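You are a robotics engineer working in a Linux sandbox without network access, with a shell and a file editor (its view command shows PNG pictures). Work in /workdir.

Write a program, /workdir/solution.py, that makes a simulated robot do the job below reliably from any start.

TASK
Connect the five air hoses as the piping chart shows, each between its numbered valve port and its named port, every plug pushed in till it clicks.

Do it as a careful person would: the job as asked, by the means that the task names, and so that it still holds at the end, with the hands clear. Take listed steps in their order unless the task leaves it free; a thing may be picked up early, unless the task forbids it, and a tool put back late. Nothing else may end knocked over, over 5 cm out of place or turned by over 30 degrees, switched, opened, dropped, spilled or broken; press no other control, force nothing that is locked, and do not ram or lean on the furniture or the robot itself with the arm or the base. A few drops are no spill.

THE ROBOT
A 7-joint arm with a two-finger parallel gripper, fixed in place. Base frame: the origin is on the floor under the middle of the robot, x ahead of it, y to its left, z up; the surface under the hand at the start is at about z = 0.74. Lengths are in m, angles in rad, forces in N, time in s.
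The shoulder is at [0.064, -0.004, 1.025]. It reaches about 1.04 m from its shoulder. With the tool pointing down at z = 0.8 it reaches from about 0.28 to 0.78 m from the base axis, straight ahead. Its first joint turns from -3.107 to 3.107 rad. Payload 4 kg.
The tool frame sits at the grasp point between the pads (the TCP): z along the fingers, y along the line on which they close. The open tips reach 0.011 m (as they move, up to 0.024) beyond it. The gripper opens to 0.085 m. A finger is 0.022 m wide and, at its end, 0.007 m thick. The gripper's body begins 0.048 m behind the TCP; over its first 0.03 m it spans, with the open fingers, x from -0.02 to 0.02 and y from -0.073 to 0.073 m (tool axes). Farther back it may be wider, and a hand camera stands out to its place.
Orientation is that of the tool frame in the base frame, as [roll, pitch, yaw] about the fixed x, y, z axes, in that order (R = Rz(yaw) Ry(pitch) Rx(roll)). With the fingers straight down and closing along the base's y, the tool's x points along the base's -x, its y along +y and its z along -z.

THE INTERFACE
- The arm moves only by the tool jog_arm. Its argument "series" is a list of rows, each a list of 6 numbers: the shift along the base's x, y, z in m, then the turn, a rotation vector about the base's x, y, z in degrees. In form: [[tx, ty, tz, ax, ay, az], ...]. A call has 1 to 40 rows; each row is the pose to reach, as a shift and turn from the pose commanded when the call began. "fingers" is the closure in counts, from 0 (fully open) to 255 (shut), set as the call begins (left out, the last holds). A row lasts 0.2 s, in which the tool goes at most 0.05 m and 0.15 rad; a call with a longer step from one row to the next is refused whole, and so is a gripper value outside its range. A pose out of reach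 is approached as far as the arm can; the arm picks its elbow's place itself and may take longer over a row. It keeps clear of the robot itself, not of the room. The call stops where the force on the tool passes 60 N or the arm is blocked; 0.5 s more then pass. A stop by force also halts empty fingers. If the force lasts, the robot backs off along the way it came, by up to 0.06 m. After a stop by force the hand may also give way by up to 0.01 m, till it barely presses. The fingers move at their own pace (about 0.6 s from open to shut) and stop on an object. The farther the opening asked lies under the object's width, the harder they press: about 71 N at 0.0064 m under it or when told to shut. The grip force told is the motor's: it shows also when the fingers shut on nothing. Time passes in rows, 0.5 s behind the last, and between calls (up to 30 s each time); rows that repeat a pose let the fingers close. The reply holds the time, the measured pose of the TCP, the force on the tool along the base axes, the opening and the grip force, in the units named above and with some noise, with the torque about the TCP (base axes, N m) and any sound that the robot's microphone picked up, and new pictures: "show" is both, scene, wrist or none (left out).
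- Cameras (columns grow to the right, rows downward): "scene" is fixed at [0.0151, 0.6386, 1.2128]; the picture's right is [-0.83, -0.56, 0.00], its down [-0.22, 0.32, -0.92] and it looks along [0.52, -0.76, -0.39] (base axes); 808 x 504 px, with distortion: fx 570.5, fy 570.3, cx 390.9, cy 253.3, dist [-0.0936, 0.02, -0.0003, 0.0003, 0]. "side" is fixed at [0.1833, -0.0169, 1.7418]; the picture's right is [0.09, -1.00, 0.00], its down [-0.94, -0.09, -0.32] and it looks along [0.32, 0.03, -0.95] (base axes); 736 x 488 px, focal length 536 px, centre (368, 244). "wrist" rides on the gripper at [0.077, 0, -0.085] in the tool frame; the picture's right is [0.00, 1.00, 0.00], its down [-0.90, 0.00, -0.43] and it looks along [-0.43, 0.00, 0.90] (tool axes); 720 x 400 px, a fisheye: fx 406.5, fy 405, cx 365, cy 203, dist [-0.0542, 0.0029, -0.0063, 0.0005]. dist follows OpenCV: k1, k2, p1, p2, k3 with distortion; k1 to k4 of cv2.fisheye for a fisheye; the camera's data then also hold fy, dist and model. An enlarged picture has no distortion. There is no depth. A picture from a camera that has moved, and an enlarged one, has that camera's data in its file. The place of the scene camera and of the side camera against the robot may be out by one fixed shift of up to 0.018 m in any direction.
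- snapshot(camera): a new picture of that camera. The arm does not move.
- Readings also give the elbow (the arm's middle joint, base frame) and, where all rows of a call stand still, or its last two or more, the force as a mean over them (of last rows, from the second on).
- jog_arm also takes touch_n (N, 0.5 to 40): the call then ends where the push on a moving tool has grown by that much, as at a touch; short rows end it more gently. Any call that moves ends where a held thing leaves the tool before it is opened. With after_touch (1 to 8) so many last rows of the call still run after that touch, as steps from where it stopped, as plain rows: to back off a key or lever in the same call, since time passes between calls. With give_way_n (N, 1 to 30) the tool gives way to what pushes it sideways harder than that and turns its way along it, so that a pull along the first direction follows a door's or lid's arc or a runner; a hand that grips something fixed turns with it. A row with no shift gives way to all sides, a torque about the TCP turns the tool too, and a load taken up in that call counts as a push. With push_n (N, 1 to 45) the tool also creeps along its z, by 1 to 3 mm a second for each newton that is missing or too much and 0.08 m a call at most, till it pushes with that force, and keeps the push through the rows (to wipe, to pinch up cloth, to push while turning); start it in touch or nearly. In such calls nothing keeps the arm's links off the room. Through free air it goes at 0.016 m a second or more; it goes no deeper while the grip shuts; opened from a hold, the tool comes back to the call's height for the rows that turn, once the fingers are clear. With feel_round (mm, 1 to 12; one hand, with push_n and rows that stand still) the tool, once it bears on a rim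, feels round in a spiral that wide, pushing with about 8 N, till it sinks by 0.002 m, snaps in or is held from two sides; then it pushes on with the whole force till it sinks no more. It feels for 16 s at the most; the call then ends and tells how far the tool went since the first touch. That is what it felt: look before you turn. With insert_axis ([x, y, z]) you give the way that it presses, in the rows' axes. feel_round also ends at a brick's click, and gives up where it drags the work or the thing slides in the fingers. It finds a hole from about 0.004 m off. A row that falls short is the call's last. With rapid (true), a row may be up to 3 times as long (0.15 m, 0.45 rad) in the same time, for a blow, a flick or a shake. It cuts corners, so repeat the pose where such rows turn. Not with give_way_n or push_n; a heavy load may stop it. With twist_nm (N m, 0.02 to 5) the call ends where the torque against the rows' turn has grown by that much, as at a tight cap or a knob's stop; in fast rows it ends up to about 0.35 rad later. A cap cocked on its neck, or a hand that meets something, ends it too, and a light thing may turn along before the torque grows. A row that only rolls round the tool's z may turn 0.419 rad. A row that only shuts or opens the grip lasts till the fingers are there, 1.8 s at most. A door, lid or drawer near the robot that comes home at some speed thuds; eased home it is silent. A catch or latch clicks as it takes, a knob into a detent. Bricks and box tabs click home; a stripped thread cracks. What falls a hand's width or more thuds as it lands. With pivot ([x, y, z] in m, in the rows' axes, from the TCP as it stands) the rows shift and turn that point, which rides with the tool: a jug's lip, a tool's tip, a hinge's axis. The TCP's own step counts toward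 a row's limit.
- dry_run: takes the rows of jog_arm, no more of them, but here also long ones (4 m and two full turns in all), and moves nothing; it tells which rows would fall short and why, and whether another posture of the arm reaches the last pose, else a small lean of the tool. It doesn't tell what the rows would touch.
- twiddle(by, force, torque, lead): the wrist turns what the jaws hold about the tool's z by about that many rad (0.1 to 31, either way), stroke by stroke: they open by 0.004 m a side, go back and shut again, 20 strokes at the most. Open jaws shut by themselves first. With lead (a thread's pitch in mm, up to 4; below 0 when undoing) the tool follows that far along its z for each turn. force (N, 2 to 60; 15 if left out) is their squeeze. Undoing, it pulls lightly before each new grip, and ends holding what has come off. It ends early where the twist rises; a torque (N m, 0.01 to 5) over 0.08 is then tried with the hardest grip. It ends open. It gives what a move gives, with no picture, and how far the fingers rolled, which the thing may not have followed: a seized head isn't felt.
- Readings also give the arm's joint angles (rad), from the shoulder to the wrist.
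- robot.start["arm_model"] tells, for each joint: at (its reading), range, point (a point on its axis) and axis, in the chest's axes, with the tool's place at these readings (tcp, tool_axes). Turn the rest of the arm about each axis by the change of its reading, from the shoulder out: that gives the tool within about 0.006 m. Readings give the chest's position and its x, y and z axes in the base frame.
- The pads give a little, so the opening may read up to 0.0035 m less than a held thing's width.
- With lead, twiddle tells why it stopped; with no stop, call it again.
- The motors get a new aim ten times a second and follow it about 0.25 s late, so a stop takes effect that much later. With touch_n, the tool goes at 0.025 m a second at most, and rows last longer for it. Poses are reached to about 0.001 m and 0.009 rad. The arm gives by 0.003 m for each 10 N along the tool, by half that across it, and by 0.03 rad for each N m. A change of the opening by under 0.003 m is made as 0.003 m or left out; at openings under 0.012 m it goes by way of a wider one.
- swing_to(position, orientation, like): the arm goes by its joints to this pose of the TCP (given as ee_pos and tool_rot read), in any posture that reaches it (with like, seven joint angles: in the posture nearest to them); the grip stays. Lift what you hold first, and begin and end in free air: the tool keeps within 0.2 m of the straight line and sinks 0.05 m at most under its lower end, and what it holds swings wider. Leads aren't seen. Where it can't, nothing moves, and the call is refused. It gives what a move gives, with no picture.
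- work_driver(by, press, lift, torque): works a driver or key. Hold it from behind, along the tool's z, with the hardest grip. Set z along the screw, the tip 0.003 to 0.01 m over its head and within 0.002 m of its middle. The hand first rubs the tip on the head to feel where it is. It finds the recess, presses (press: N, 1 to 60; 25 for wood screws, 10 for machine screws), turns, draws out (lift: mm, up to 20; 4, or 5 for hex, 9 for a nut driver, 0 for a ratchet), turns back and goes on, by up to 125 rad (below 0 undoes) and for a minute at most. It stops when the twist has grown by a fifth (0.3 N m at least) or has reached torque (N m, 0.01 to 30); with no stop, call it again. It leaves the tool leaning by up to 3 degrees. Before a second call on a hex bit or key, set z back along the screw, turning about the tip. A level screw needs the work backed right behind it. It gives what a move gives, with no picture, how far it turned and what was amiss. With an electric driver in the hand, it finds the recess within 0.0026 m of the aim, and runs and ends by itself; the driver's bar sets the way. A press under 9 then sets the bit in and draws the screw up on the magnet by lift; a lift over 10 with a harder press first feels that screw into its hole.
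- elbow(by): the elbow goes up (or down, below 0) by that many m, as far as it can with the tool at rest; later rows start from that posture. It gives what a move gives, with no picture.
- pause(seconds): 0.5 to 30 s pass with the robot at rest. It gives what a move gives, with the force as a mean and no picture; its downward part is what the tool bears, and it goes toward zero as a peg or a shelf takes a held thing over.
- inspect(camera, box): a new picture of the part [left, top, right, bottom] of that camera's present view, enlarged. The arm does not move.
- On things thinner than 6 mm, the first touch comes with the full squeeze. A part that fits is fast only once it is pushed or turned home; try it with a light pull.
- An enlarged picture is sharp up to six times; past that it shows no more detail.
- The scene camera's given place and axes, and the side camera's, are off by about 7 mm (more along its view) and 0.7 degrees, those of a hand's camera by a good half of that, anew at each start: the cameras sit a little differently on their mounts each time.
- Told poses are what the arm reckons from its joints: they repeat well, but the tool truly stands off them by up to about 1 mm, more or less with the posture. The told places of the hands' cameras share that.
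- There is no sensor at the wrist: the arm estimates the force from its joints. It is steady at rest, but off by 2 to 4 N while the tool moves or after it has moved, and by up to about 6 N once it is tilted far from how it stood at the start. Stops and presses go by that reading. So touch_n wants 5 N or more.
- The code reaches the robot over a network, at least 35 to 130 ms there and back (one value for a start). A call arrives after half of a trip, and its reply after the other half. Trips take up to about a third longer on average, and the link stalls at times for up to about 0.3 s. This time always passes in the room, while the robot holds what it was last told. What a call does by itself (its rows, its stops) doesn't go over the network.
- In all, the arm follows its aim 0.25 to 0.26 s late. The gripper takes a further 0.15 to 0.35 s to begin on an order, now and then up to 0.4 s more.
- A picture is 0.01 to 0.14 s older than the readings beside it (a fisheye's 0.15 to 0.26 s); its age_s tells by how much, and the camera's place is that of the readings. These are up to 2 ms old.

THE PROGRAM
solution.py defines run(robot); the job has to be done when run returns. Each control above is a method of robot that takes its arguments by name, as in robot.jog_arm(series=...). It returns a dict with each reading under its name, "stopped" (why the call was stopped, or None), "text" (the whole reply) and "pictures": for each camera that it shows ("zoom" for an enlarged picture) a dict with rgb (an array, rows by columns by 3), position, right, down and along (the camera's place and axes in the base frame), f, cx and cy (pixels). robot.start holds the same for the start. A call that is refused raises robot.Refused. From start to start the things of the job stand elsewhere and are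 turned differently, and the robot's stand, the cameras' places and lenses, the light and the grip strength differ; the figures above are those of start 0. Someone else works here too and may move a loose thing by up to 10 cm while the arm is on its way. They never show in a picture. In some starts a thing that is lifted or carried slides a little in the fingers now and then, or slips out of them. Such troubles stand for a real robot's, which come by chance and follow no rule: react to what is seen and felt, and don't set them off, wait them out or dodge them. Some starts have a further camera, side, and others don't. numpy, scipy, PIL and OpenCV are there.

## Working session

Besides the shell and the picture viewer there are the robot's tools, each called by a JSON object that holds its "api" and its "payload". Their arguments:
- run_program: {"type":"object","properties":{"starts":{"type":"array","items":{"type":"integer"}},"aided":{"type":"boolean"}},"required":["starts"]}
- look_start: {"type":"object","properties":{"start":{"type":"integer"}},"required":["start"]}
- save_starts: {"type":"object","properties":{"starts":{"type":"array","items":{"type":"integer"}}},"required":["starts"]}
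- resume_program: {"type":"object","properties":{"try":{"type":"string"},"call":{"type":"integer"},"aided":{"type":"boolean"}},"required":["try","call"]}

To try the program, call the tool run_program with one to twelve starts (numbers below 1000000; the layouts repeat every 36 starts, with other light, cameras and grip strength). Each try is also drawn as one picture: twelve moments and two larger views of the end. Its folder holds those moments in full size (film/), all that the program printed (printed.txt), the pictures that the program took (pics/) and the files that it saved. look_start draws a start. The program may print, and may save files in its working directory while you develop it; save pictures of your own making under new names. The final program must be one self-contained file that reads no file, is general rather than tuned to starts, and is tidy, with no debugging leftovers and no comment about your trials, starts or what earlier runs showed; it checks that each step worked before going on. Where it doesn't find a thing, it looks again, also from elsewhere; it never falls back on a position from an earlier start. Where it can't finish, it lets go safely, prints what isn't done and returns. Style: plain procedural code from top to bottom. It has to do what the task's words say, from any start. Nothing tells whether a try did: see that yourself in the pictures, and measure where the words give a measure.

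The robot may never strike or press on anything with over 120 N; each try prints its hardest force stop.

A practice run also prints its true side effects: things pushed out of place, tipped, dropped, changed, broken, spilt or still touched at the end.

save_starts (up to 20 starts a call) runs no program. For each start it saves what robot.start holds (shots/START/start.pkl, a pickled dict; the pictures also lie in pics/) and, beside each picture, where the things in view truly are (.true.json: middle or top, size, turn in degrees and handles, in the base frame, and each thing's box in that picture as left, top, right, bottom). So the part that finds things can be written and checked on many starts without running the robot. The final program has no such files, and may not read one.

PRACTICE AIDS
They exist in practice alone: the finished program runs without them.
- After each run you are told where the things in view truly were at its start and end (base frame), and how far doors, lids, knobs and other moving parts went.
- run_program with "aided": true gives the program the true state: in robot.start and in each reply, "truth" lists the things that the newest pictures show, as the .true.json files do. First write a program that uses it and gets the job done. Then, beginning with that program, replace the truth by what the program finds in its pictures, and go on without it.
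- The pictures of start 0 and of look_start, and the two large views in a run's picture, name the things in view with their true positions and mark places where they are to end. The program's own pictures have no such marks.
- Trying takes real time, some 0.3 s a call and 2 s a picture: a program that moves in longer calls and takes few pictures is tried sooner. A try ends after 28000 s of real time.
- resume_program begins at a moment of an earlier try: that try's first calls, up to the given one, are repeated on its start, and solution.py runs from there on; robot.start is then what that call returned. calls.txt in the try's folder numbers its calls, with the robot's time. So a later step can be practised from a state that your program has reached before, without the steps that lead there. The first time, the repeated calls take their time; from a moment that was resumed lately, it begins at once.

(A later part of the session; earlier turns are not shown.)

{"api": "run_program", "payload": {"starts": [1032,1033,1034,1035,1036,1037,1038,1039,1040,1041,1042,1043]}}

```text
start 1032: the program ran to its end; ended at 999 s after 424 calls; force stops 0; side effects: none; picture: runs/021_start1032/film.png
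truly, at the start (base frame, m): yellow hose middle [0.278, 0.388, 0.744]; yellow plug middle [0.324, 0.512, 0.748], turned -33.0 degrees; yellow plug middle [0.374, 0.479, 0.748], turned -33.0 degrees; blue hose middle [0.205, 0.485, 0.744]; blue plug middle [0.224, 0.617, 0.748], turned -21.0 degrees; blue plug middle [0.279, 0.595, 0.748], turned -21.0 degrees; red hose middle [0.428, 0.296, 0.744]; red plug middle [0.523, 0.389, 0.748], turned -55.0 degrees; red plug middle [0.555, 0.339, 0.748], turned -59.0 degrees; green hose middle [0.324, 0.308, 0.744]; green plug middle [0.405, 0.416, 0.748], turned -46.0 degrees; green plug middle [0.436, 0.371, 0.748], turned -51.0 degrees; white hose middle [0.441, 0.138, 0.744]; white plug middle [0.548, 0.217, 0.748], turned -66.0 degrees; white plug middle [0.572, 0.162, 0.748], turned -66.0 degrees
truly, at the end (base frame, m): yellow hose middle [0.247, 0.51, 0.769]; yellow plug middle [0.265, 0.661, 0.792], turned -45.0 degrees; yellow plug middle [0.399, 0.526, 0.792], turned -45.0 degrees; blue hose middle [0.295, 0.455, 0.766]; blue plug middle [0.335, 0.589, 0.792], turned -45.0 degrees; blue plug middle [0.431, 0.494, 0.792], turned -45.0 degrees; red hose middle [0.462, 0.3, 0.768]; red plug middle [0.463, 0.463, 0.792], turned -45.0 degrees; red plug middle [0.622, 0.304, 0.792], turned -45.0 degrees; green hose middle [0.451, 0.298, 0.769]; green plug middle [0.494, 0.43, 0.792], turned -46.0 degrees; green plug middle [0.586, 0.339, 0.792], turned -45.0 degrees; white hose middle [0.528, 0.236, 0.768]; white plug middle [0.526, 0.399, 0.792], turned -45.0 degrees; white plug middle [0.685, 0.24, 0.792], turned -45.0 degrees; piping chart middle [0.66, 0.588, 0.873], turned -43.0 degrees
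All five hoses are connected.

start 1033: the program ran to its end; ended at 896 s after 387 calls; force stops 0; side effects: none; picture: runs/021_start1033/film.png
truly, at the start (base frame, m): yellow hose middle [0.171, 0.52, 0.744]; yellow plug middle [0.277, 0.599, 0.748], turned -66.0 degrees; yellow plug middle [0.303, 0.545, 0.748], turned -66.0 degrees; blue hose middle [0.081, 0.556, 0.744]; blue plug middle [0.145, 0.669, 0.748], turned -37.0 degrees; blue plug middle [0.192, 0.634, 0.748], turned -44.0 degrees; red hose middle [0.411, 0.233, 0.744]; red plug middle [0.463, 0.356, 0.748], turned -36.0 degrees; red plug middle [0.511, 0.321, 0.748], turned -36.0 degrees; green hose middle [0.312, 0.346, 0.744]; green plug middle [0.402, 0.443, 0.748], turned -56.0 degrees; green plug middle [0.436, 0.393, 0.748], turned -56.0 degrees; white hose middle [0.443, 0.117, 0.744]; white plug middle [0.516, 0.229, 0.748], turned -46.0 degrees; white plug middle [0.557, 0.185, 0.748], turned -46.0 degrees
truly, at the end (base frame, m): yellow hose middle [0.223, 0.535, 0.767]; yellow plug middle [0.229, 0.696, 0.792], turned -45.0 degrees; yellow plug middle [0.364, 0.561, 0.792], turned -45.0 degrees; blue hose middle [0.249, 0.505, 0.769]; blue plug middle [0.3, 0.625, 0.792], turned -45.0 degrees; blue plug middle [0.395, 0.53, 0.792], turned -46.0 degrees; red hose middle [0.423, 0.337, 0.77]; red plug middle [0.427, 0.498, 0.792], turned -45.0 degrees; red plug middle [0.586, 0.339, 0.792], turned -45.0 degrees; green hose middle [0.422, 0.329, 0.765]; green plug middle [0.459, 0.466, 0.792], turned -45.0 degrees; green plug middle [0.551, 0.374, 0.792], turned -45.0 degrees; white hose middle [0.489, 0.273, 0.77]; white plug middle [0.491, 0.434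, 0.792], turned -45.0 degrees; white plug middle [0.65, 0.275, 0.792], turned -45.0 degrees; piping chart middle [0.618, 0.641, 0.873], turned -53.0 degrees
All five hoses are connected.

start 1034: the program ran to its end; ended at 958 s after 428 calls; force stops 0; side effects: none; picture: runs/021_start1034/film.png
truly, at the start (base frame, m): yellow hose middle [0.231, 0.429, 0.744]; yellow plug middle [0.215, 0.562, 0.748], turned -8.0 degrees; yellow plug middle [0.274, 0.553, 0.748], turned -9.0 degrees; blue hose middle [0.036, 0.669, 0.744]; blue plug middle [0.157, 0.725, 0.748], turned -78.0 degrees; blue plug middle [0.169, 0.666, 0.748], turned -78.0 degrees; red hose middle [0.326, 0.299, 0.744]; red plug middle [0.376, 0.422, 0.748], turned -35.0 degrees; red plug middle [0.425, 0.388, 0.748], turned -35.0 degrees; green hose middle [0.296, 0.364, 0.748]; green plug middle [0.315, 0.493, 0.748], turned -25.0 degrees; green plug middle [0.38, 0.471, 0.748], turned -24.0 degrees; white hose middle [0.46, 0.19, 0.744]; white plug middle [0.537, 0.298, 0.748], turned -48.0 degrees; white plug middle [0.577, 0.254, 0.748], turned -48.0 degrees
truly, at the end (base frame, m): yellow hose middle [0.186, 0.572, 0.769]; yellow plug middle [0.194, 0.731, 0.792], turned -45.0 degrees; yellow plug middle [0.328, 0.597, 0.792], turned -45.0 degrees; blue hose middle [0.211, 0.544, 0.768]; blue plug middle [0.265, 0.661, 0.792], turned -45.0 degrees; blue plug middle [0.36, 0.565, 0.792], turned -45.0 degrees; red hose middle [0.39, 0.372, 0.768]; red plug middle [0.392, 0.533, 0.792], turned -45.0 degrees; red plug middle [0.551, 0.374, 0.792], turned -46.0 degrees; green hose middle [0.39, 0.362, 0.765]; green plug middle [0.424, 0.501, 0.792],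 turned -45.0 degrees; green plug middle [0.516, 0.41, 0.792], turned -45.0 degrees; white hose middle [0.453, 0.309, 0.771]; white plug middle [0.456, 0.47, 0.792], turned -45.0 degrees; white plug middle [0.615, 0.311, 0.792], turned -45.0 degrees
All five hoses are connected.

start 1035: the program ran to its end; ended at 1036 s after 416 calls; force stops 0; side effects: none; picture: runs/021_start1035/film.png
truly, at the start (base frame, m): yellow hose middle [0.281, -0.057, 0.744]; yellow plug middle [0.397, 0.007, 0.748], turned -74.0 degrees; yellow plug middle [0.414, -0.05, 0.748], turned -74.0 degrees; blue hose middle [0.36, 0.27, 0.744]; blue plug middle [0.493, 0.272, 0.748], turned -102.0 degrees; blue plug middle [0.48, 0.213, 0.748], turned -102.0 degrees; red hose middle [0.389, -0.237, 0.744]; red plug middle [0.5, -0.169, 0.748], turned -66.0 degrees; red plug middle [0.524, -0.224, 0.748], turned -66.0 degrees; green hose middle [0.377, 0.103, 0.744]; green plug middle [0.508, 0.078, 0.748], turned -114.0 degrees; green plug middle [0.483, 0.023, 0.748], turned -114.0 degrees; white hose middle [0.277, -0.371, 0.744]; white plug middle [0.376, -0.283, 0.748], turned -61.0 degrees; white plug middle [0.405, -0.335, 0.748], turned -61.0 degrees
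truly, at the end (base frame, m): yellow hose middle [0.435, 0.136, 0.768]; yellow plug middle [0.554, 0.23, 0.792], turned -90.0 degrees; yellow plug middle [0.554, 0.04, 0.792], turned -90.0 degrees; blue hose middle [0.43, 0.063, 0.766]; blue plug middle [0.554, 0.13, 0.792], turned -90.0 degrees; blue plug middle [0.554, -0.005, 0.792], turned -90.0 degrees; red hose middle [0.439, -0.157, 0.766]; red plug middle [0.554, -0.05, 0.792], turned -90.0 degrees; red plug middle [0.554, -0.275, 0.792], turned -90.0 degrees; green hose middle [0.43, -0.162, 0.767]; green plug middle [0.554, -0.095, 0.792], turned -90.0 degrees; green plug middle [0.554, -0.225, 0.792], turned -90.0 degrees; white hose middle [0.438, -0.252, 0.77]; white plug middle [0.553, -0.14, 0.792], turned -90.0 degrees; white plug middle [0.554, -0.365, 0.792], turned -90.0 degrees
All five hoses are connected.

start 1036: the program ran to its end; ended at 1877 s after 681 calls; force stops 0; side effects: none; picture: runs/021_start1036/film.png
truly, at the start (base frame, m): yellow hose middle [0.363, 0.414, 0.746]; yellow plug middle [0.36, 0.546, 0.748], turned -16.0 degrees; yellow plug middle [0.421, 0.535, 0.748], turned -10.0 degrees; blue hose middle [0.188, 0.558, 0.744]; blue plug middle [0.253, 0.674, 0.748], turned -42.0 degrees; blue plug middle [0.298, 0.634, 0.748], turned -42.0 degrees; red hose middle [0.435, 0.328, 0.747]; red plug middle [0.545, 0.405, 0.748], turned -68.0 degrees; red plug middle [0.565, 0.349, 0.748], turned -70.0 degrees; green hose middle [0.342, 0.366, 0.746]; green plug middle [0.441, 0.455, 0.748], turned -63.0 degrees; green plug middle [0.469, 0.402, 0.748], turned -61.0 degrees; white hose middle [0.532, 0.156, 0.744]; white plug middle [0.607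, 0.266, 0.748], turned -47.0 degrees; white plug middle [0.647, 0.222, 0.748], turned -47.0 degrees
truly, at the end (base frame, m): yellow hose middle [0.377, 0.544, 0.785]; yellow plug middle [0.3, 0.696, 0.792], turned -43.0 degrees; yellow plug middle [0.434, 0.562, 0.792], turned -45.0 degrees; blue hose middle [0.327, 0.495, 0.765]; blue plug middle [0.371, 0.625, 0.792], turned -45.0 degrees; blue plug middle [0.466, 0.53, 0.792], turned -45.0 degrees; red hose middle [0.491, 0.353, 0.766]; red plug middle [0.498, 0.498, 0.792], turned -44.0 degrees; red plug middle [0.657, 0.339, 0.792], turned -46.0 degrees; green hose middle [0.483, 0.441, 0.788]; green plug middle [0.529, 0.465, 0.792], turned 134.0 degrees; green plug middle [0.621, 0.375, 0.792], turned -47.0 degrees; white hose middle [0.561, 0.273, 0.765]; white plug middle [0.562, 0.434, 0.792], turned -45.0 degrees; white plug middle [0.721, 0.275, 0.792], turned -45.0 degrees; piping chart middle [0.701, 0.621, 0.873], turned -44.0 degrees
All five hoses are connected.

start 1037: the program ran to its end; ended at 1011 s after 429 calls; force stops 0; side effects: none; picture: runs/021_start1037/film.png
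truly, at the start (base frame, m): yellow hose middle [0.324, 0.107, 0.744]; yellow plug middle [0.447, 0.159, 0.748], turned -80.0 degrees; yellow plug middle [0.457, 0.1, 0.748], turned -80.0 degrees; blue hose middle [0.41, 0.314, 0.744]; blue plug middle [0.542, 0.3, 0.748], turned -109.0 degrees; blue plug middle [0.522, 0.243, 0.748], turned -109.0 degrees; red hose middle [0.302, -0.137, 0.744]; red plug middle [0.414, -0.064, 0.748], turned -70.0 degrees; red plug middle [0.434, -0.121, 0.748], turned -70.0 degrees; green hose middle [0.359, 0.002, 0.744]; green plug middle [0.485, 0.042, 0.748], turned -86.0 degrees; green plug middle [0.49, -0.018, 0.748], turned -86.0 degrees; white hose middle [0.359, -0.299, 0.744]; white plug middle [0.487, -0.265, 0.748], turned -89.0 degrees; white plug middle [0.489, -0.325, 0.748], turned -89.0 degrees
truly, at the end (base frame, m): yellow hose middle [0.435, 0.184, 0.767]; yellow plug middle [0.554, 0.28, 0.792], turned -90.0 degrees; yellow plug middle [0.554, 0.09, 0.792], turned -90.0 degrees; blue hose middle [0.43, 0.113, 0.767]; blue plug middle [0.554, 0.18, 0.792], turned -90.0 degrees; blue plug middle [0.554, 0.045, 0.792], turned -90.0 degrees; red hose middle [0.439, -0.113, 0.768]; red plug middle [0.554, 0.0, 0.792], turned -90.0 degrees; red plug middle [0.555, -0.225, 0.792], turned -90.0 degrees; green hose middle [0.43, -0.102, 0.769]; green plug middle [0.554, -0.045, 0.792], turned -90.0 degrees; green plug middle [0.554, -0.175, 0.792], turned -90.0 degrees; white hose middle [0.44, -0.206, 0.767]; white plug middle [0.554, -0.09, 0.792], turned -90.0 degrees; white plug middle [0.555, -0.315, 0.792], turned -90.0 degrees
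All five hoses are connected.

start 1038: the program ran to its end; ended at 985 s after 405 calls; force stops 0; side effects: none; picture: runs/021_start1038/film.png
truly, at the start (base frame, m): yellow hose middle [0.35, 0.058, 0.744]; yellow plug middle [0.462, 0.131, 0.748], turned -70.0 degrees; yellow plug middle [0.482, 0.075, 0.748], turned -70.0 degrees; blue hose middle [0.351, 0.249, 0.744]; blue plug middle [0.484, 0.249, 0.748], turned -103.0 degrees; blue plug middle [0.47, 0.19, 0.748], turned -103.0 degrees; red hose middle [0.269, -0.056, 0.744]; red plug middle [0.387, 0.0, 0.748], turned -82.0 degrees; red plug middle [0.404, -0.059, 0.748], turned -83.0 degrees; green hose middle [0.352, -0.086, 0.745]; green plug middle [0.468, -0.026, 0.748], turned -77.0 degrees; green plug middle [0.486, -0.084, 0.748], turned -83.0 degrees; white hose middle [0.363, -0.299, 0.744]; white plug middle [0.495, -0.287, 0.748], turned -98.0 degrees; white plug middle [0.487, -0.347, 0.748], turned -98.0 degrees
truly, at the end (base frame, m): yellow hose middle [0.437, 0.167, 0.771]; yellow plug middle [0.554, 0.28, 0.792], turned -90.0 degrees; yellow plug middle [0.554, 0.09, 0.792], turned -90.0 degrees; blue hose middle [0.433, 0.126, 0.768]; blue plug middle [0.554, 0.18, 0.792], turned -90.0 degrees; blue plug middle [0.554, 0.045, 0.792], turned -91.0 degrees; red hose middle [0.438, -0.112, 0.773]; red plug middle [0.554, 0.0, 0.792], turned -90.0 degrees; red plug middle [0.554, -0.225, 0.792], turned -90.0 degrees; green hose middle [0.431, -0.116, 0.765]; green plug middle [0.554, -0.045, 0.792], turned -90.0 degrees; green plug middle [0.554, -0.175, 0.792], turned -90.0 degrees; white hose middle [0.439, -0.202, 0.768]; white plug middle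 [0.554, -0.09, 0.792], turned -90.0 degrees; white plug middle [0.554, -0.315, 0.792], turned -90.0 degrees
All five hoses are connected.

start 1039: the program ran to its end; ended at 1248 s after 506 calls; force stops 0; side effects: none; picture: runs/021_start1039/film.png
truly, at the start (base frame, m): yellow hose middle [0.216, 0.387, 0.745]; yellow plug middle [0.319, 0.47, 0.748], turned -65.0 degrees; yellow plug middle [0.345, 0.419, 0.748], turned -62.0 degrees; blue hose middle [0.162, 0.547, 0.744]; blue plug middle [0.154, 0.679, 0.748], turned -10.0 degrees; blue plug middle [0.213, 0.669, 0.748], turned -10.0 degrees; red hose middle [0.431, 0.293, 0.744]; red plug middle [0.474, 0.419, 0.748], turned -32.0 degrees; red plug middle [0.525, 0.387, 0.748], turned -32.0 degrees; green hose middle [0.315, 0.457, 0.744]; green plug middle [0.428, 0.527, 0.748], turned -72.0 degrees; green plug middle [0.447, 0.47, 0.748], turned -71.0 degrees; white hose middle [0.505, 0.249, 0.744]; white plug middle [0.587, 0.353, 0.748], turned -51.0 degrees; white plug middle [0.625, 0.307, 0.748], turned -51.0 degrees
truly, at the end (base frame, m): yellow hose middle [0.246, 0.58, 0.768]; yellow plug middle [0.264, 0.731, 0.792], turned -45.0 degrees; yellow plug middle [0.399, 0.597, 0.792], turned -45.0 degrees; blue hose middle [0.296, 0.525, 0.766]; blue plug middle [0.335, 0.661, 0.792], turned -45.0 degrees; blue plug middle [0.431, 0.565, 0.792], turned -45.0 degrees; red hose middle [0.456, 0.384, 0.77]; red plug middle [0.463, 0.533, 0.792], turned -44.0 degrees; red plug middle [0.622, 0.375, 0.792], turned -46.0 degrees; green hose middle [0.443, 0.41, 0.784]; green plug middle [0.494, 0.502, 0.792], turned -46.0 degrees; green plug middle [0.586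, 0.409, 0.792], turned -44.0 degrees; white hose middle [0.524, 0.309, 0.768]; white plug middle [0.526, 0.47, 0.792], turned -45.0 degrees; white plug middle [0.685, 0.311, 0.792], turned -45.0 degrees
All five hoses are connected.

start 1040: the program ran to its end; ended at 974 s after 424 calls; force stops 0; side effects: none; picture: runs/021_start1040/film.png
truly, at the start (base frame, m): yellow hose middle [0.303, 0.4, 0.747]; yellow plug middle [0.37, 0.514, 0.748], turned -43.0 degrees; yellow plug middle [0.413, 0.475, 0.748], turned -49.0 degrees; blue hose middle [0.168, 0.472, 0.744]; blue plug middle [0.281, 0.542, 0.748], turned -72.0 degrees; blue plug middle [0.3, 0.485, 0.748], turned -71.0 degrees; red hose middle [0.535, 0.193, 0.753]; red plug middle [0.622, 0.297, 0.748], turned -61.0 degrees; red plug middle [0.65, 0.244, 0.748], turned -61.0 degrees; green hose middle [0.384, 0.367, 0.746]; green plug middle [0.494, 0.442, 0.748], turned -67.0 degrees; green plug middle [0.516, 0.386, 0.748], turned -69.0 degrees; white hose middle [0.481, 0.068, 0.742]; white plug middle [0.538, 0.188, 0.748], turned -39.0 degrees; white plug middle [0.585, 0.151, 0.748], turned -38.0 degrees
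truly, at the end (base frame, m): yellow hose middle [0.407, 0.454, 0.773]; yellow plug middle [0.371, 0.625, 0.792], turned -45.0 degrees; yellow plug middle [0.505, 0.491, 0.792], turned -45.0 degrees; blue hose middle [0.399, 0.421, 0.77]; blue plug middle [0.442, 0.555, 0.792], turned -45.0 degrees; blue plug middle [0.537, 0.459, 0.792], turned -45.0 degrees; red hose middle [0.574, 0.262, 0.775]; red plug middle [0.568, 0.426, 0.792], turned -45.0 degrees; red plug middle [0.728, 0.268, 0.792], turned -46.0 degrees; green hose middle [0.535, 0.322, 0.772]; green plug middle [0.601, 0.396, 0.792], turned -45.0 degrees; green plug middle [0.692, 0.304, 0.792], turned -46.0 degrees; white hose middle [0.628, 0.204, 0.771]; white plug middle [0.632, 0.364, 0.792], turned -45.0 degrees; white plug middle [0.791, 0.205, 0.792], turned -45.0 degrees
All five hoses are connected.

start 1041: the program ran to its end; ended at 1065 s after 453 calls; force stops 0; side effects: none; picture: runs/021_start1041/film.png
truly, at the start (base frame, m): yellow hose middle [0.329, 0.369, 0.746]; yellow plug middle [0.403, 0.475, 0.748], turned -47.0 degrees; yellow plug middle [0.449, 0.435, 0.748], turned -50.0 degrees; blue hose middle [0.261, 0.427, 0.746]; blue plug middle [0.267, 0.57, 0.748], turned -16.0 degrees; blue plug middle [0.319, 0.534, 0.748], turned -10.0 degrees; red hose middle [0.541, 0.138, 0.749]; red plug middle [0.589, 0.262, 0.748], turned -37.0 degrees; red plug middle [0.637, 0.225, 0.748], turned -37.0 degrees; green hose middle [0.366, 0.261, 0.744]; green plug middle [0.462, 0.353, 0.748], turned -59.0 degrees; green plug middle [0.493, 0.302, 0.748], turned -59.0 degrees; white hose middle [0.475, 0.074, 0.744]; white plug middle [0.585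, 0.148, 0.748], turned -69.0 degrees; white plug middle [0.606, 0.091, 0.748], turned -69.0 degrees
truly, at the end (base frame, m): yellow hose middle [0.317, 0.438, 0.766]; yellow plug middle [0.335, 0.589, 0.792], turned -45.0 degrees; yellow plug middle [0.47, 0.456, 0.792], turned -45.0 degrees; blue hose middle [0.367, 0.383, 0.768]; blue plug middle [0.406, 0.519, 0.792], turned -45.0 degrees; blue plug middle [0.502, 0.424, 0.792], turned -45.0 degrees; red hose middle [0.533, 0.227, 0.772]; red plug middle [0.534, 0.392, 0.792], turned -45.0 degrees; red plug middle [0.692, 0.233, 0.792], turned -45.0 degrees; green hose middle [0.52, 0.231, 0.764]; green plug middle [0.565, 0.36, 0.792], turned -45.0 degrees; green plug middle [0.657, 0.268, 0.792], turned -45.0 degrees; white hose middle [0.597, 0.166, 0.768]; white plug middle [0.597, 0.328, 0.792], turned -45.0 degrees; white plug middle [0.756, 0.169, 0.792], turned -45.0 degrees
All five hoses are connected.

start 1042: the program ran to its end; ended at 1000 s after 425 calls; force stops 0; side effects: none; picture: runs/021_start1042/film.png
truly, at the start (base frame, m): yellow hose middle [0.238, 0.476, 0.744]; yellow plug middle [0.292, 0.598, 0.748], turned -37.0 degrees; yellow plug middle [0.34, 0.562, 0.748], turned -37.0 degrees; blue hose middle [0.195, 0.592, 0.744]; blue plug middle [0.255, 0.71, 0.748], turned -40.0 degrees; blue plug middle [0.301, 0.671, 0.748], turned -40.0 degrees; red hose middle [0.418, 0.222, 0.744]; red plug middle [0.423, 0.344, 0.748], turned -27.0 degrees; red plug middle [0.49, 0.346, 0.748], turned -16.0 degrees; green hose middle [0.309, 0.401, 0.744]; green plug middle [0.367, 0.52, 0.748], turned -39.0 degrees; green plug middle [0.414, 0.483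, 0.748], turned -39.0 degrees; white hose middle [0.467, 0.19, 0.747]; white plug middle [0.575, 0.273, 0.748], turned -62.0 degrees; white plug middle [0.594, 0.217, 0.748], turned -66.0 degrees
truly, at the end (base frame, m): yellow hose middle [0.256, 0.572, 0.769]; yellow plug middle [0.265, 0.731, 0.792], turned -45.0 degrees; yellow plug middle [0.398, 0.596, 0.792], turned -45.0 degrees; blue hose middle [0.28, 0.545, 0.768]; blue plug middle [0.335, 0.661, 0.792], turned -45.0 degrees; blue plug middle [0.431, 0.565, 0.792], turned -45.0 degrees; red hose middle [0.462, 0.371, 0.766]; red plug middle [0.463, 0.533, 0.792], turned -45.0 degrees; red plug middle [0.622, 0.374, 0.792], turned -46.0 degrees; green hose middle [0.455, 0.365, 0.768]; green plug middle [0.494, 0.502, 0.792], turned -45.0 degrees; green plug middle [0.587, 0.41, 0.792], turned -45.0 degrees; white hose middle [0.524, 0.309, 0.768]; white plug middle [0.526, 0.47, 0.792], turned -45.0 degrees; white plug middle [0.685, 0.31, 0.792], turned -45.0 degrees
All five hoses are connected.

start 1043: the program ran to its end; ended at 1047 s after 453 calls; force stops 0; side effects: none; picture: runs/021_start1043/film.png
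truly, at the start (base frame, m): yellow hose middle [0.323, 0.371, 0.744]; yellow plug middle [0.359, 0.499, 0.748], turned -29.0 degrees; yellow plug middle [0.412, 0.471, 0.748], turned -29.0 degrees; blue hose middle [0.211, 0.364, 0.744]; blue plug middle [0.269, 0.484, 0.748], turned -39.0 degrees; blue plug middle [0.315, 0.446, 0.748], turned -39.0 degrees; red hose middle [0.473, 0.204, 0.744]; red plug middle [0.562, 0.303, 0.748], turned -55.0 degrees; red plug middle [0.596, 0.254, 0.748], turned -55.0 degrees; green hose middle [0.386, 0.235, 0.744]; green plug middle [0.425, 0.362, 0.748], turned -30.0 degrees; green plug middle [0.477, 0.332, 0.748], turned -30.0 degrees; white hose middle [0.573, 0.093, 0.744]; white plug middle [0.618, 0.218, 0.748], turned -33.0 degrees; white plug middle [0.669, 0.185, 0.748], turned -33.0 degrees
truly, at the end (base frame, m): yellow hose middle [0.297, 0.462, 0.771]; yellow plug middle [0.3, 0.625, 0.792], turned -44.0 degrees; yellow plug middle [0.435, 0.491, 0.792], turned -44.0 degrees; blue hose middle [0.324, 0.429, 0.768]; blue plug middle [0.371, 0.555, 0.792], turned -45.0 degrees; blue plug middle [0.465, 0.459, 0.792], turned -46.0 degrees; red hose middle [0.509, 0.259, 0.768]; red plug middle [0.498, 0.427, 0.792], turned -45.0 degrees; red plug middle [0.657, 0.268, 0.792], turned -45.0 degrees; green hose middle [0.49, 0.259, 0.769]; green plug middle [0.53, 0.396, 0.792], turned -45.0 degrees; green plug middle [0.622, 0.304, 0.792], turned -45.0 degrees; white hose middle [0.555, 0.207, 0.765]; white plug middle [0.561, 0.363, 0.792], turned -45.0 degrees; white plug middle [0.72, 0.204, 0.792], turned -46.0 degrees; piping chart middle [0.741, 0.552, 0.873], turned -47.0 degrees
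All five hoses are connected.
```

View /workdir/runs/020_start1023/film.png

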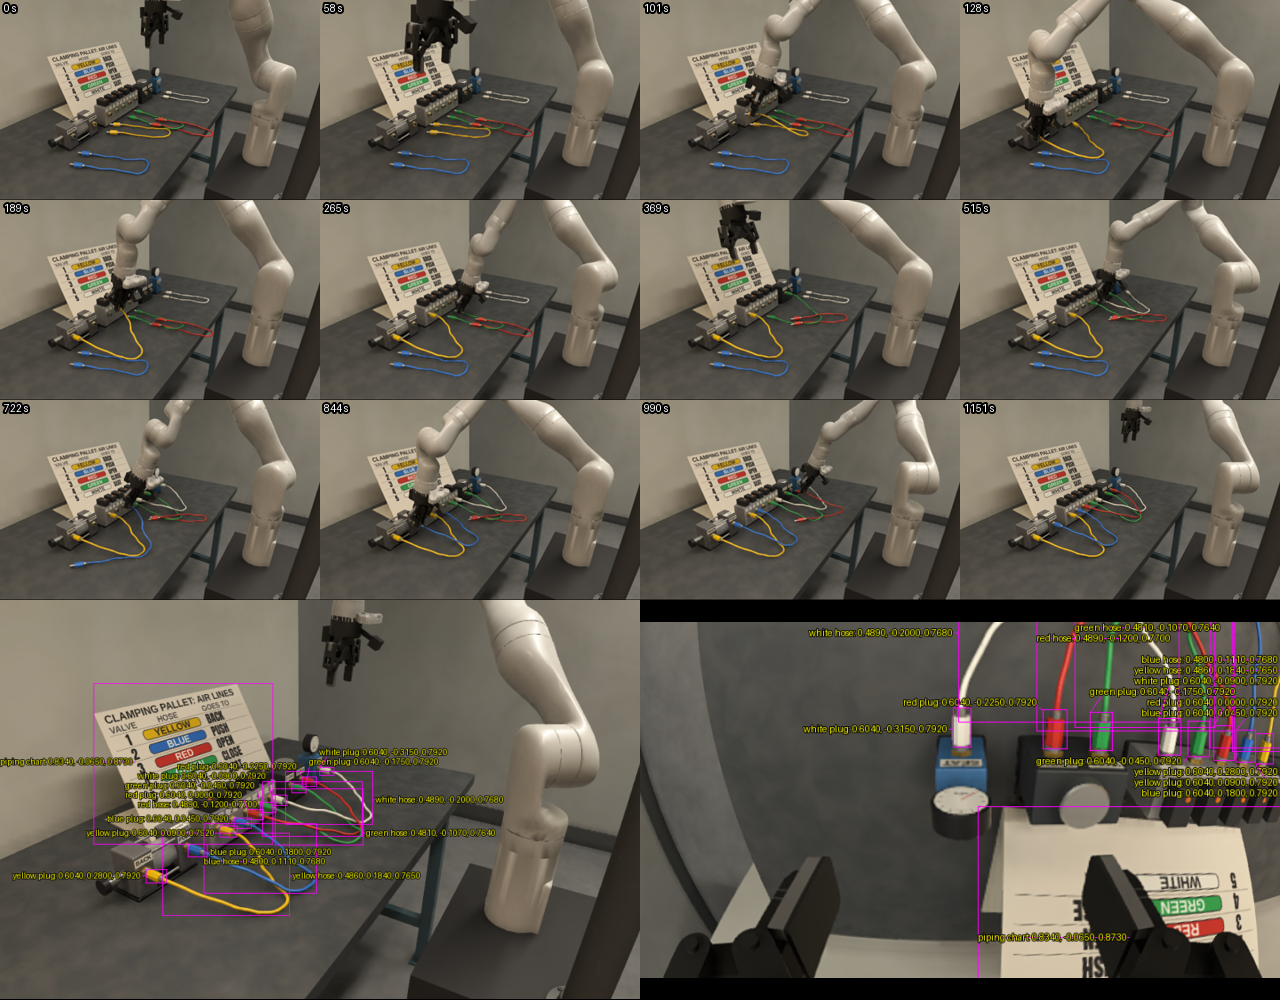

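View /workdir/runs/021_start1036/film.png

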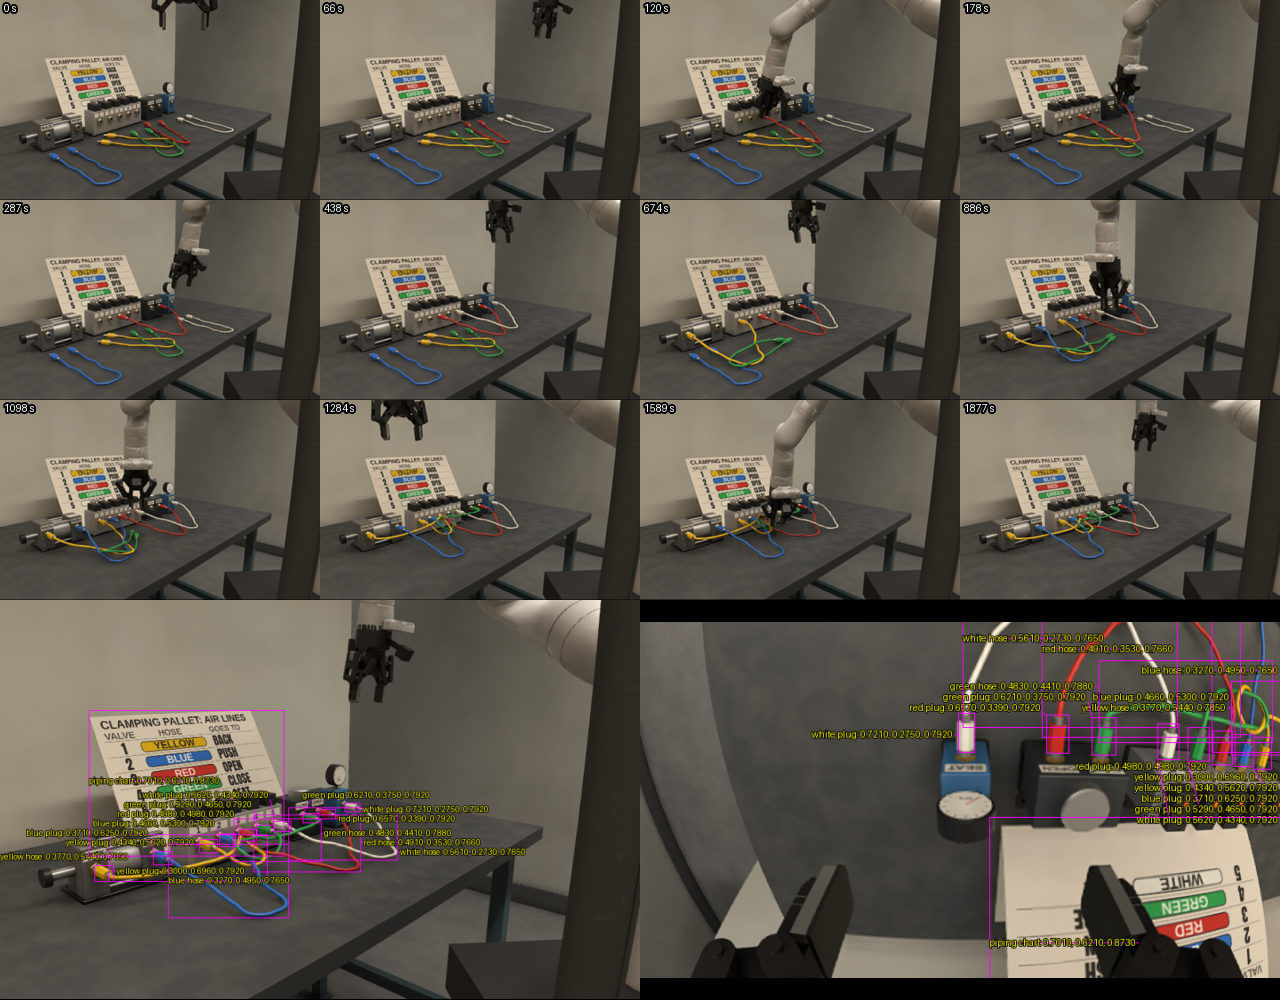

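```bash
cd /workdir && ls runs/021_start1036 && ls runs/021_start1036/film && ls runs/021_start1036/pics | tail -12 && cat runs/021_start1036/printed.txt && tail -25 runs/021_start1036/calls.txt | cut -c1-260
```

```text
calls.txt
film
film.png
pics
printed.txt
solution.py
00_0s.png
01_66s.png
02_120s.png
03_178s.png
04_287s.png
05_438s.png
06_674s.png
07_886s.png
08_1098s.png
09_1284s.png
10_1589s.png
11_1877s.png
734_zoom.json
734_zoom.png
736_zoom.json
736_zoom.png
738_zoom.json
738_zoom.png
741_zoom.json
741_zoom.png
743_zoom.json
743_zoom.png
745_zoom.json
745_zoom.png
All five hoses are connected.
657 1827.6 s jog_arm
658 1829.4 s jog_arm
659 1832.2 s jog_arm
660 1836.8 s jog_arm
661 1840.4 s jog_arm
662 1840.5 s inspect
663 1843.8 s jog_arm
664 1843.9 s inspect
665 1847.4 s jog_arm
666 1847.5 s inspect
667 1851.0 s jog_arm
668 1851.2 s inspect
669 1854.8 s jog_arm
670 1855.0 s inspect
671 1858.3 s jog_arm
672 1858.4 s inspect
673 1861.8 s jog_arm
674 1861.9 s inspect
675 1865.3 s jog_arm
676 1865.5 s inspect
677 1869.0 s jog_arm
678 1869.1 s inspect
679 1872.9 s jog_arm
680 1873.1 s inspect
681 1876.9 s jog_arm
```

```bash
cd /workdir && python - <<'E'
from PIL import Image
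import glob
fs=sorted(glob.glob('runs/021_start1036/pics/*_zoom.png'))[-10:]
ims=[Image.open(f).convert('RGB') for f in fs]
print([ (f[-12:],i.size) for f,i in zip(fs,ims)])
w=380
ims=[i.resize((w,int(i.size[1]*w/i.size[0]))) for i in ims]
h=max(i.size[1] for i in ims)
sheet=Image.new('RGB',(w*5,h*2))
for k,i in enumerate(ims): sheet.paste(i,((k%5)*w,(k//5)*h))
sheet.save('tmp/final_1036_sheet.png')
E
```

```text
[('726_zoom.png', (720, 720)), ('728_zoom.png', (720, 720)), ('730_zoom.png', (720, 720)), ('732_zoom.png', (720, 720)), ('734_zoom.png', (720, 720)), ('736_zoom.png', (720, 720)), ('738_zoom.png', (720, 720)), ('741_zoom.png', (720, 720)), ('743_zoom.png', (720, 720)), ('745_zoom.png', (720, 720))]
```

View /workdir/tmp/final_1036_sheet.png

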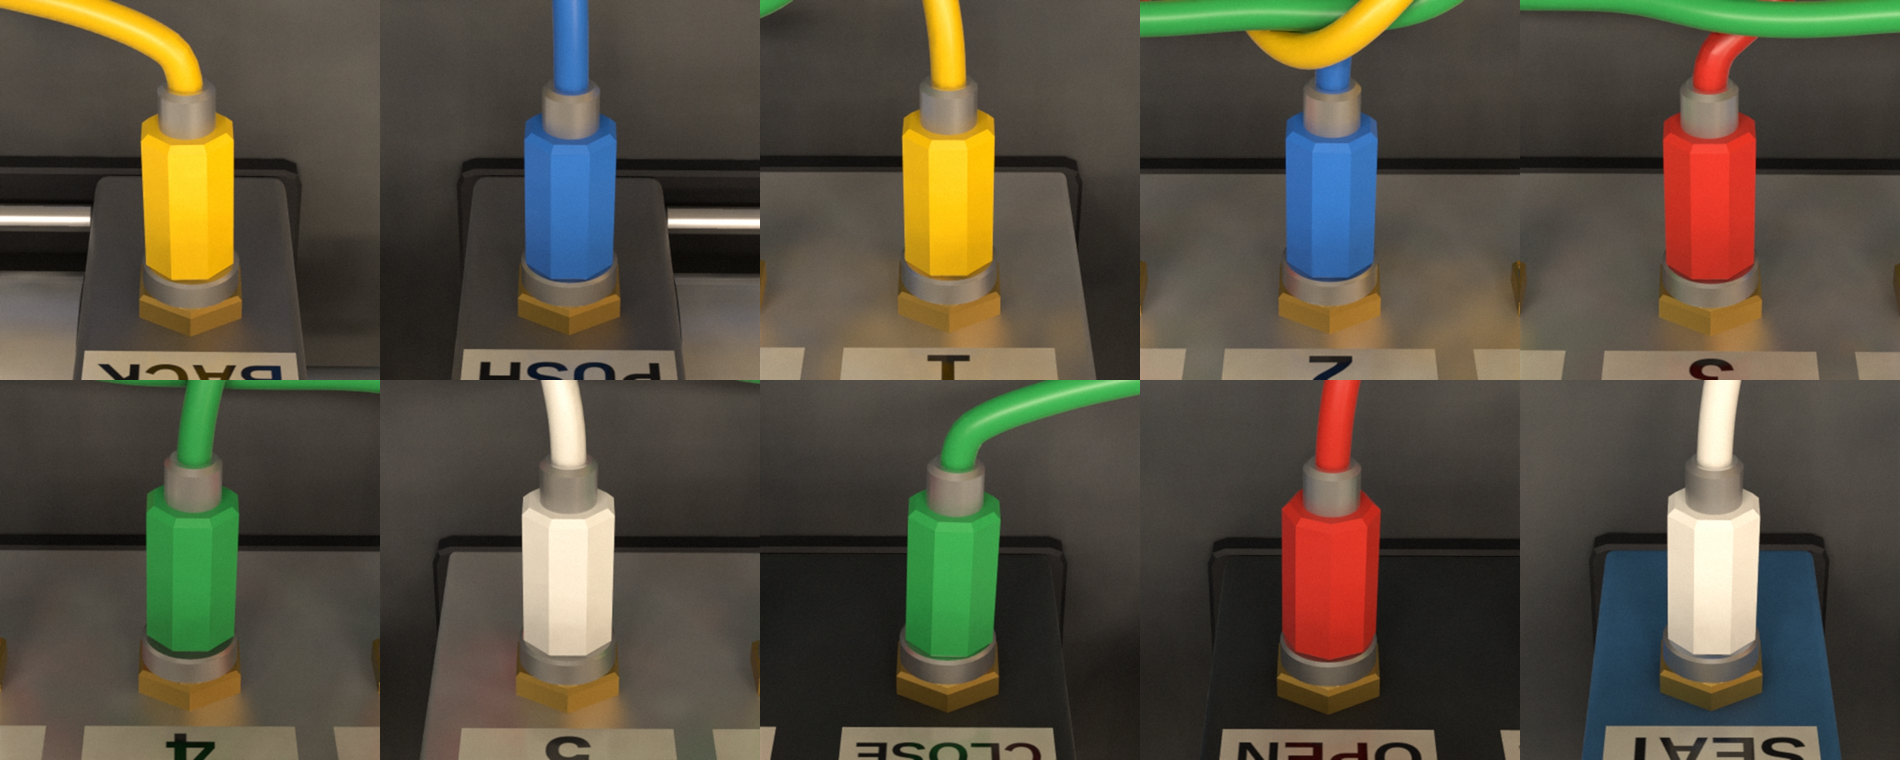

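```bash
cd /workdir && grep -n "^def \|click" solution.py
```

```text
52:def unit(v):
56:def heading(yaw):
60:def yaw_of(v):
64:def wrap(angle):
68:def tool_rotation(yaw, lean):
75:def view_of(job, picture, mount=None):
84:def project(view, points):
96:def rays(view, pixels):
104:def on_plane(view, pixels, point, normal):
109:def sample(image, pixels, outside=0, method=cv2.INTER_LINEAR):
114:def enlarge(job, point, half):
127:def take_readings(job, reply):
137:def jog(job, shifts, turns=None, opening=None, **options):
146:def move(job, position, rotation=None, step=0.04, **options):
157:def set_fingers(job, opening):
161:def picture_from(job, camera, yaw, lean, **options):
168:def picture_of(job, target, yaw, lean, distance):
172:def set_bench(job, origin, inward):
179:def in_working_posture(job):
183:def take_working_posture(job):
200:def find_buttons(view):
222:def find_bench(job):
238:def face_on(view, middle, width, height, cell):
245:def bore_score(patch, cell):
259:def find_bore(view, guess, reach, least=0.72):
272:def shows_face(view, points):
279:def fit_mouths(job, pictures, mouths, reach):
302:def scan_for_bores(job, pictures, height):
324:def find_ports(job, nudge):
345:def hue_saturation_value(rgb):
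350:def label_patches(views, mouth):
358:def bar_ends(sheet):
375:def chart_entry(sheet, to_sheet, row, left, right):
384:def likeness(ink, widths, patches):
394:def read_chart(view, labels):
425:def colour_labels(view):
447:def carve_hoses(views, lying, hanging):
463:def without_fixture(cells):
469:def plug_patterns():
483:def find_plugs(filled, others, least):
513:def apparent_radius(views, depths, middle):
520:def loose_plugs(job, views, least):
542:def free_ports(job, colour):
546:def look_over(job, nudge):
555:def survey(job):
569:def plug_edges(eye):
597:def edge_field(view, blur):
606:def edge_match(view, field, edges, middles, rotations):
615:def fit_plug(view, middle, rotation, spread):
654:def hand_clearance(points, opening):
666:def finger_clearance(points, opening):
673:def tube_points(mouth, stations):
679:def plugged_points(mouth):
684:def rigid_points(job):
693:def other_hoses(hoses, plug):
697:def hose_points(hoses, plug):
708:def grip_on(middle, yaw, radius, lean, opening):
718:def within_reach(job, grip):
725:def near_on_table(points, place, reach):
729:def rate_grip(grip, rigid, soft):
761:def plug_grips(plug):
772:def follow_hose(plug, points):
787:def best_grip(job, grips, rigid, soft, whim=0.0):
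797:def best_plug_grip(job, plug, hoses):
801:def best_drag_grip(job, plug, hoses):
824:def hose_course(start, start_yaw, end, end_yaw):
841:def hindrance(plug, points, doubt):
849:def crowding(plug, mouth):
859:def crosses(first, second):
866:def next_step(job, plugs, hoses):
921:def roomy_shift(job, plug, hoses):
952:def holds_plug(job):
956:def within_yaw(yaw):
960:def look_closely(job, plug):
984:def grasp(job, grip):
1006:def let_go(job, opening):
1022:def draw_out(job, plug, hoses):
1042:def held_middle(job, held):
1046:def place_held(job, held, middle, roll=0.0, **options):
1052:def is_under_hose(plug, hoses):
1059:def lift(job, held, plug, hoses):
1069:def measure_held(job, held, view):
1080:def fit_to_push(held):
1086:def strongest_roll(job, held, middle, most):
1096:def line_up(job, held, port, roll):
1115:def heard_click(reply):
1116:    return any(sound in str(reply.get("heard")) for sound in ("snap", "click"))
1119:def push_home(job, held, mouth, roll):
1120:    """Pushes the lined-up plug in till it clicks, and takes the load off. Tells whether it clicked.
1136:        clicked = depth > 0.01 and heard_click(reply)
1139:        if clicked or stalled or jammed or reply["stopped"] or np.linalg.norm(job["force"]) > 54:
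1148:    return clicked or (depth > 0.01 and heard_click(reply))
1151:def insert(job, held, port):
1168:def set_down(job, held, plug, hoses):
1178:def connect(job, plug, hoses, port):
1200:def is_seated(job, port):
1214:def study_fixture(job):
1231:def connect_hoses(job):
1253:def run(robot):
```

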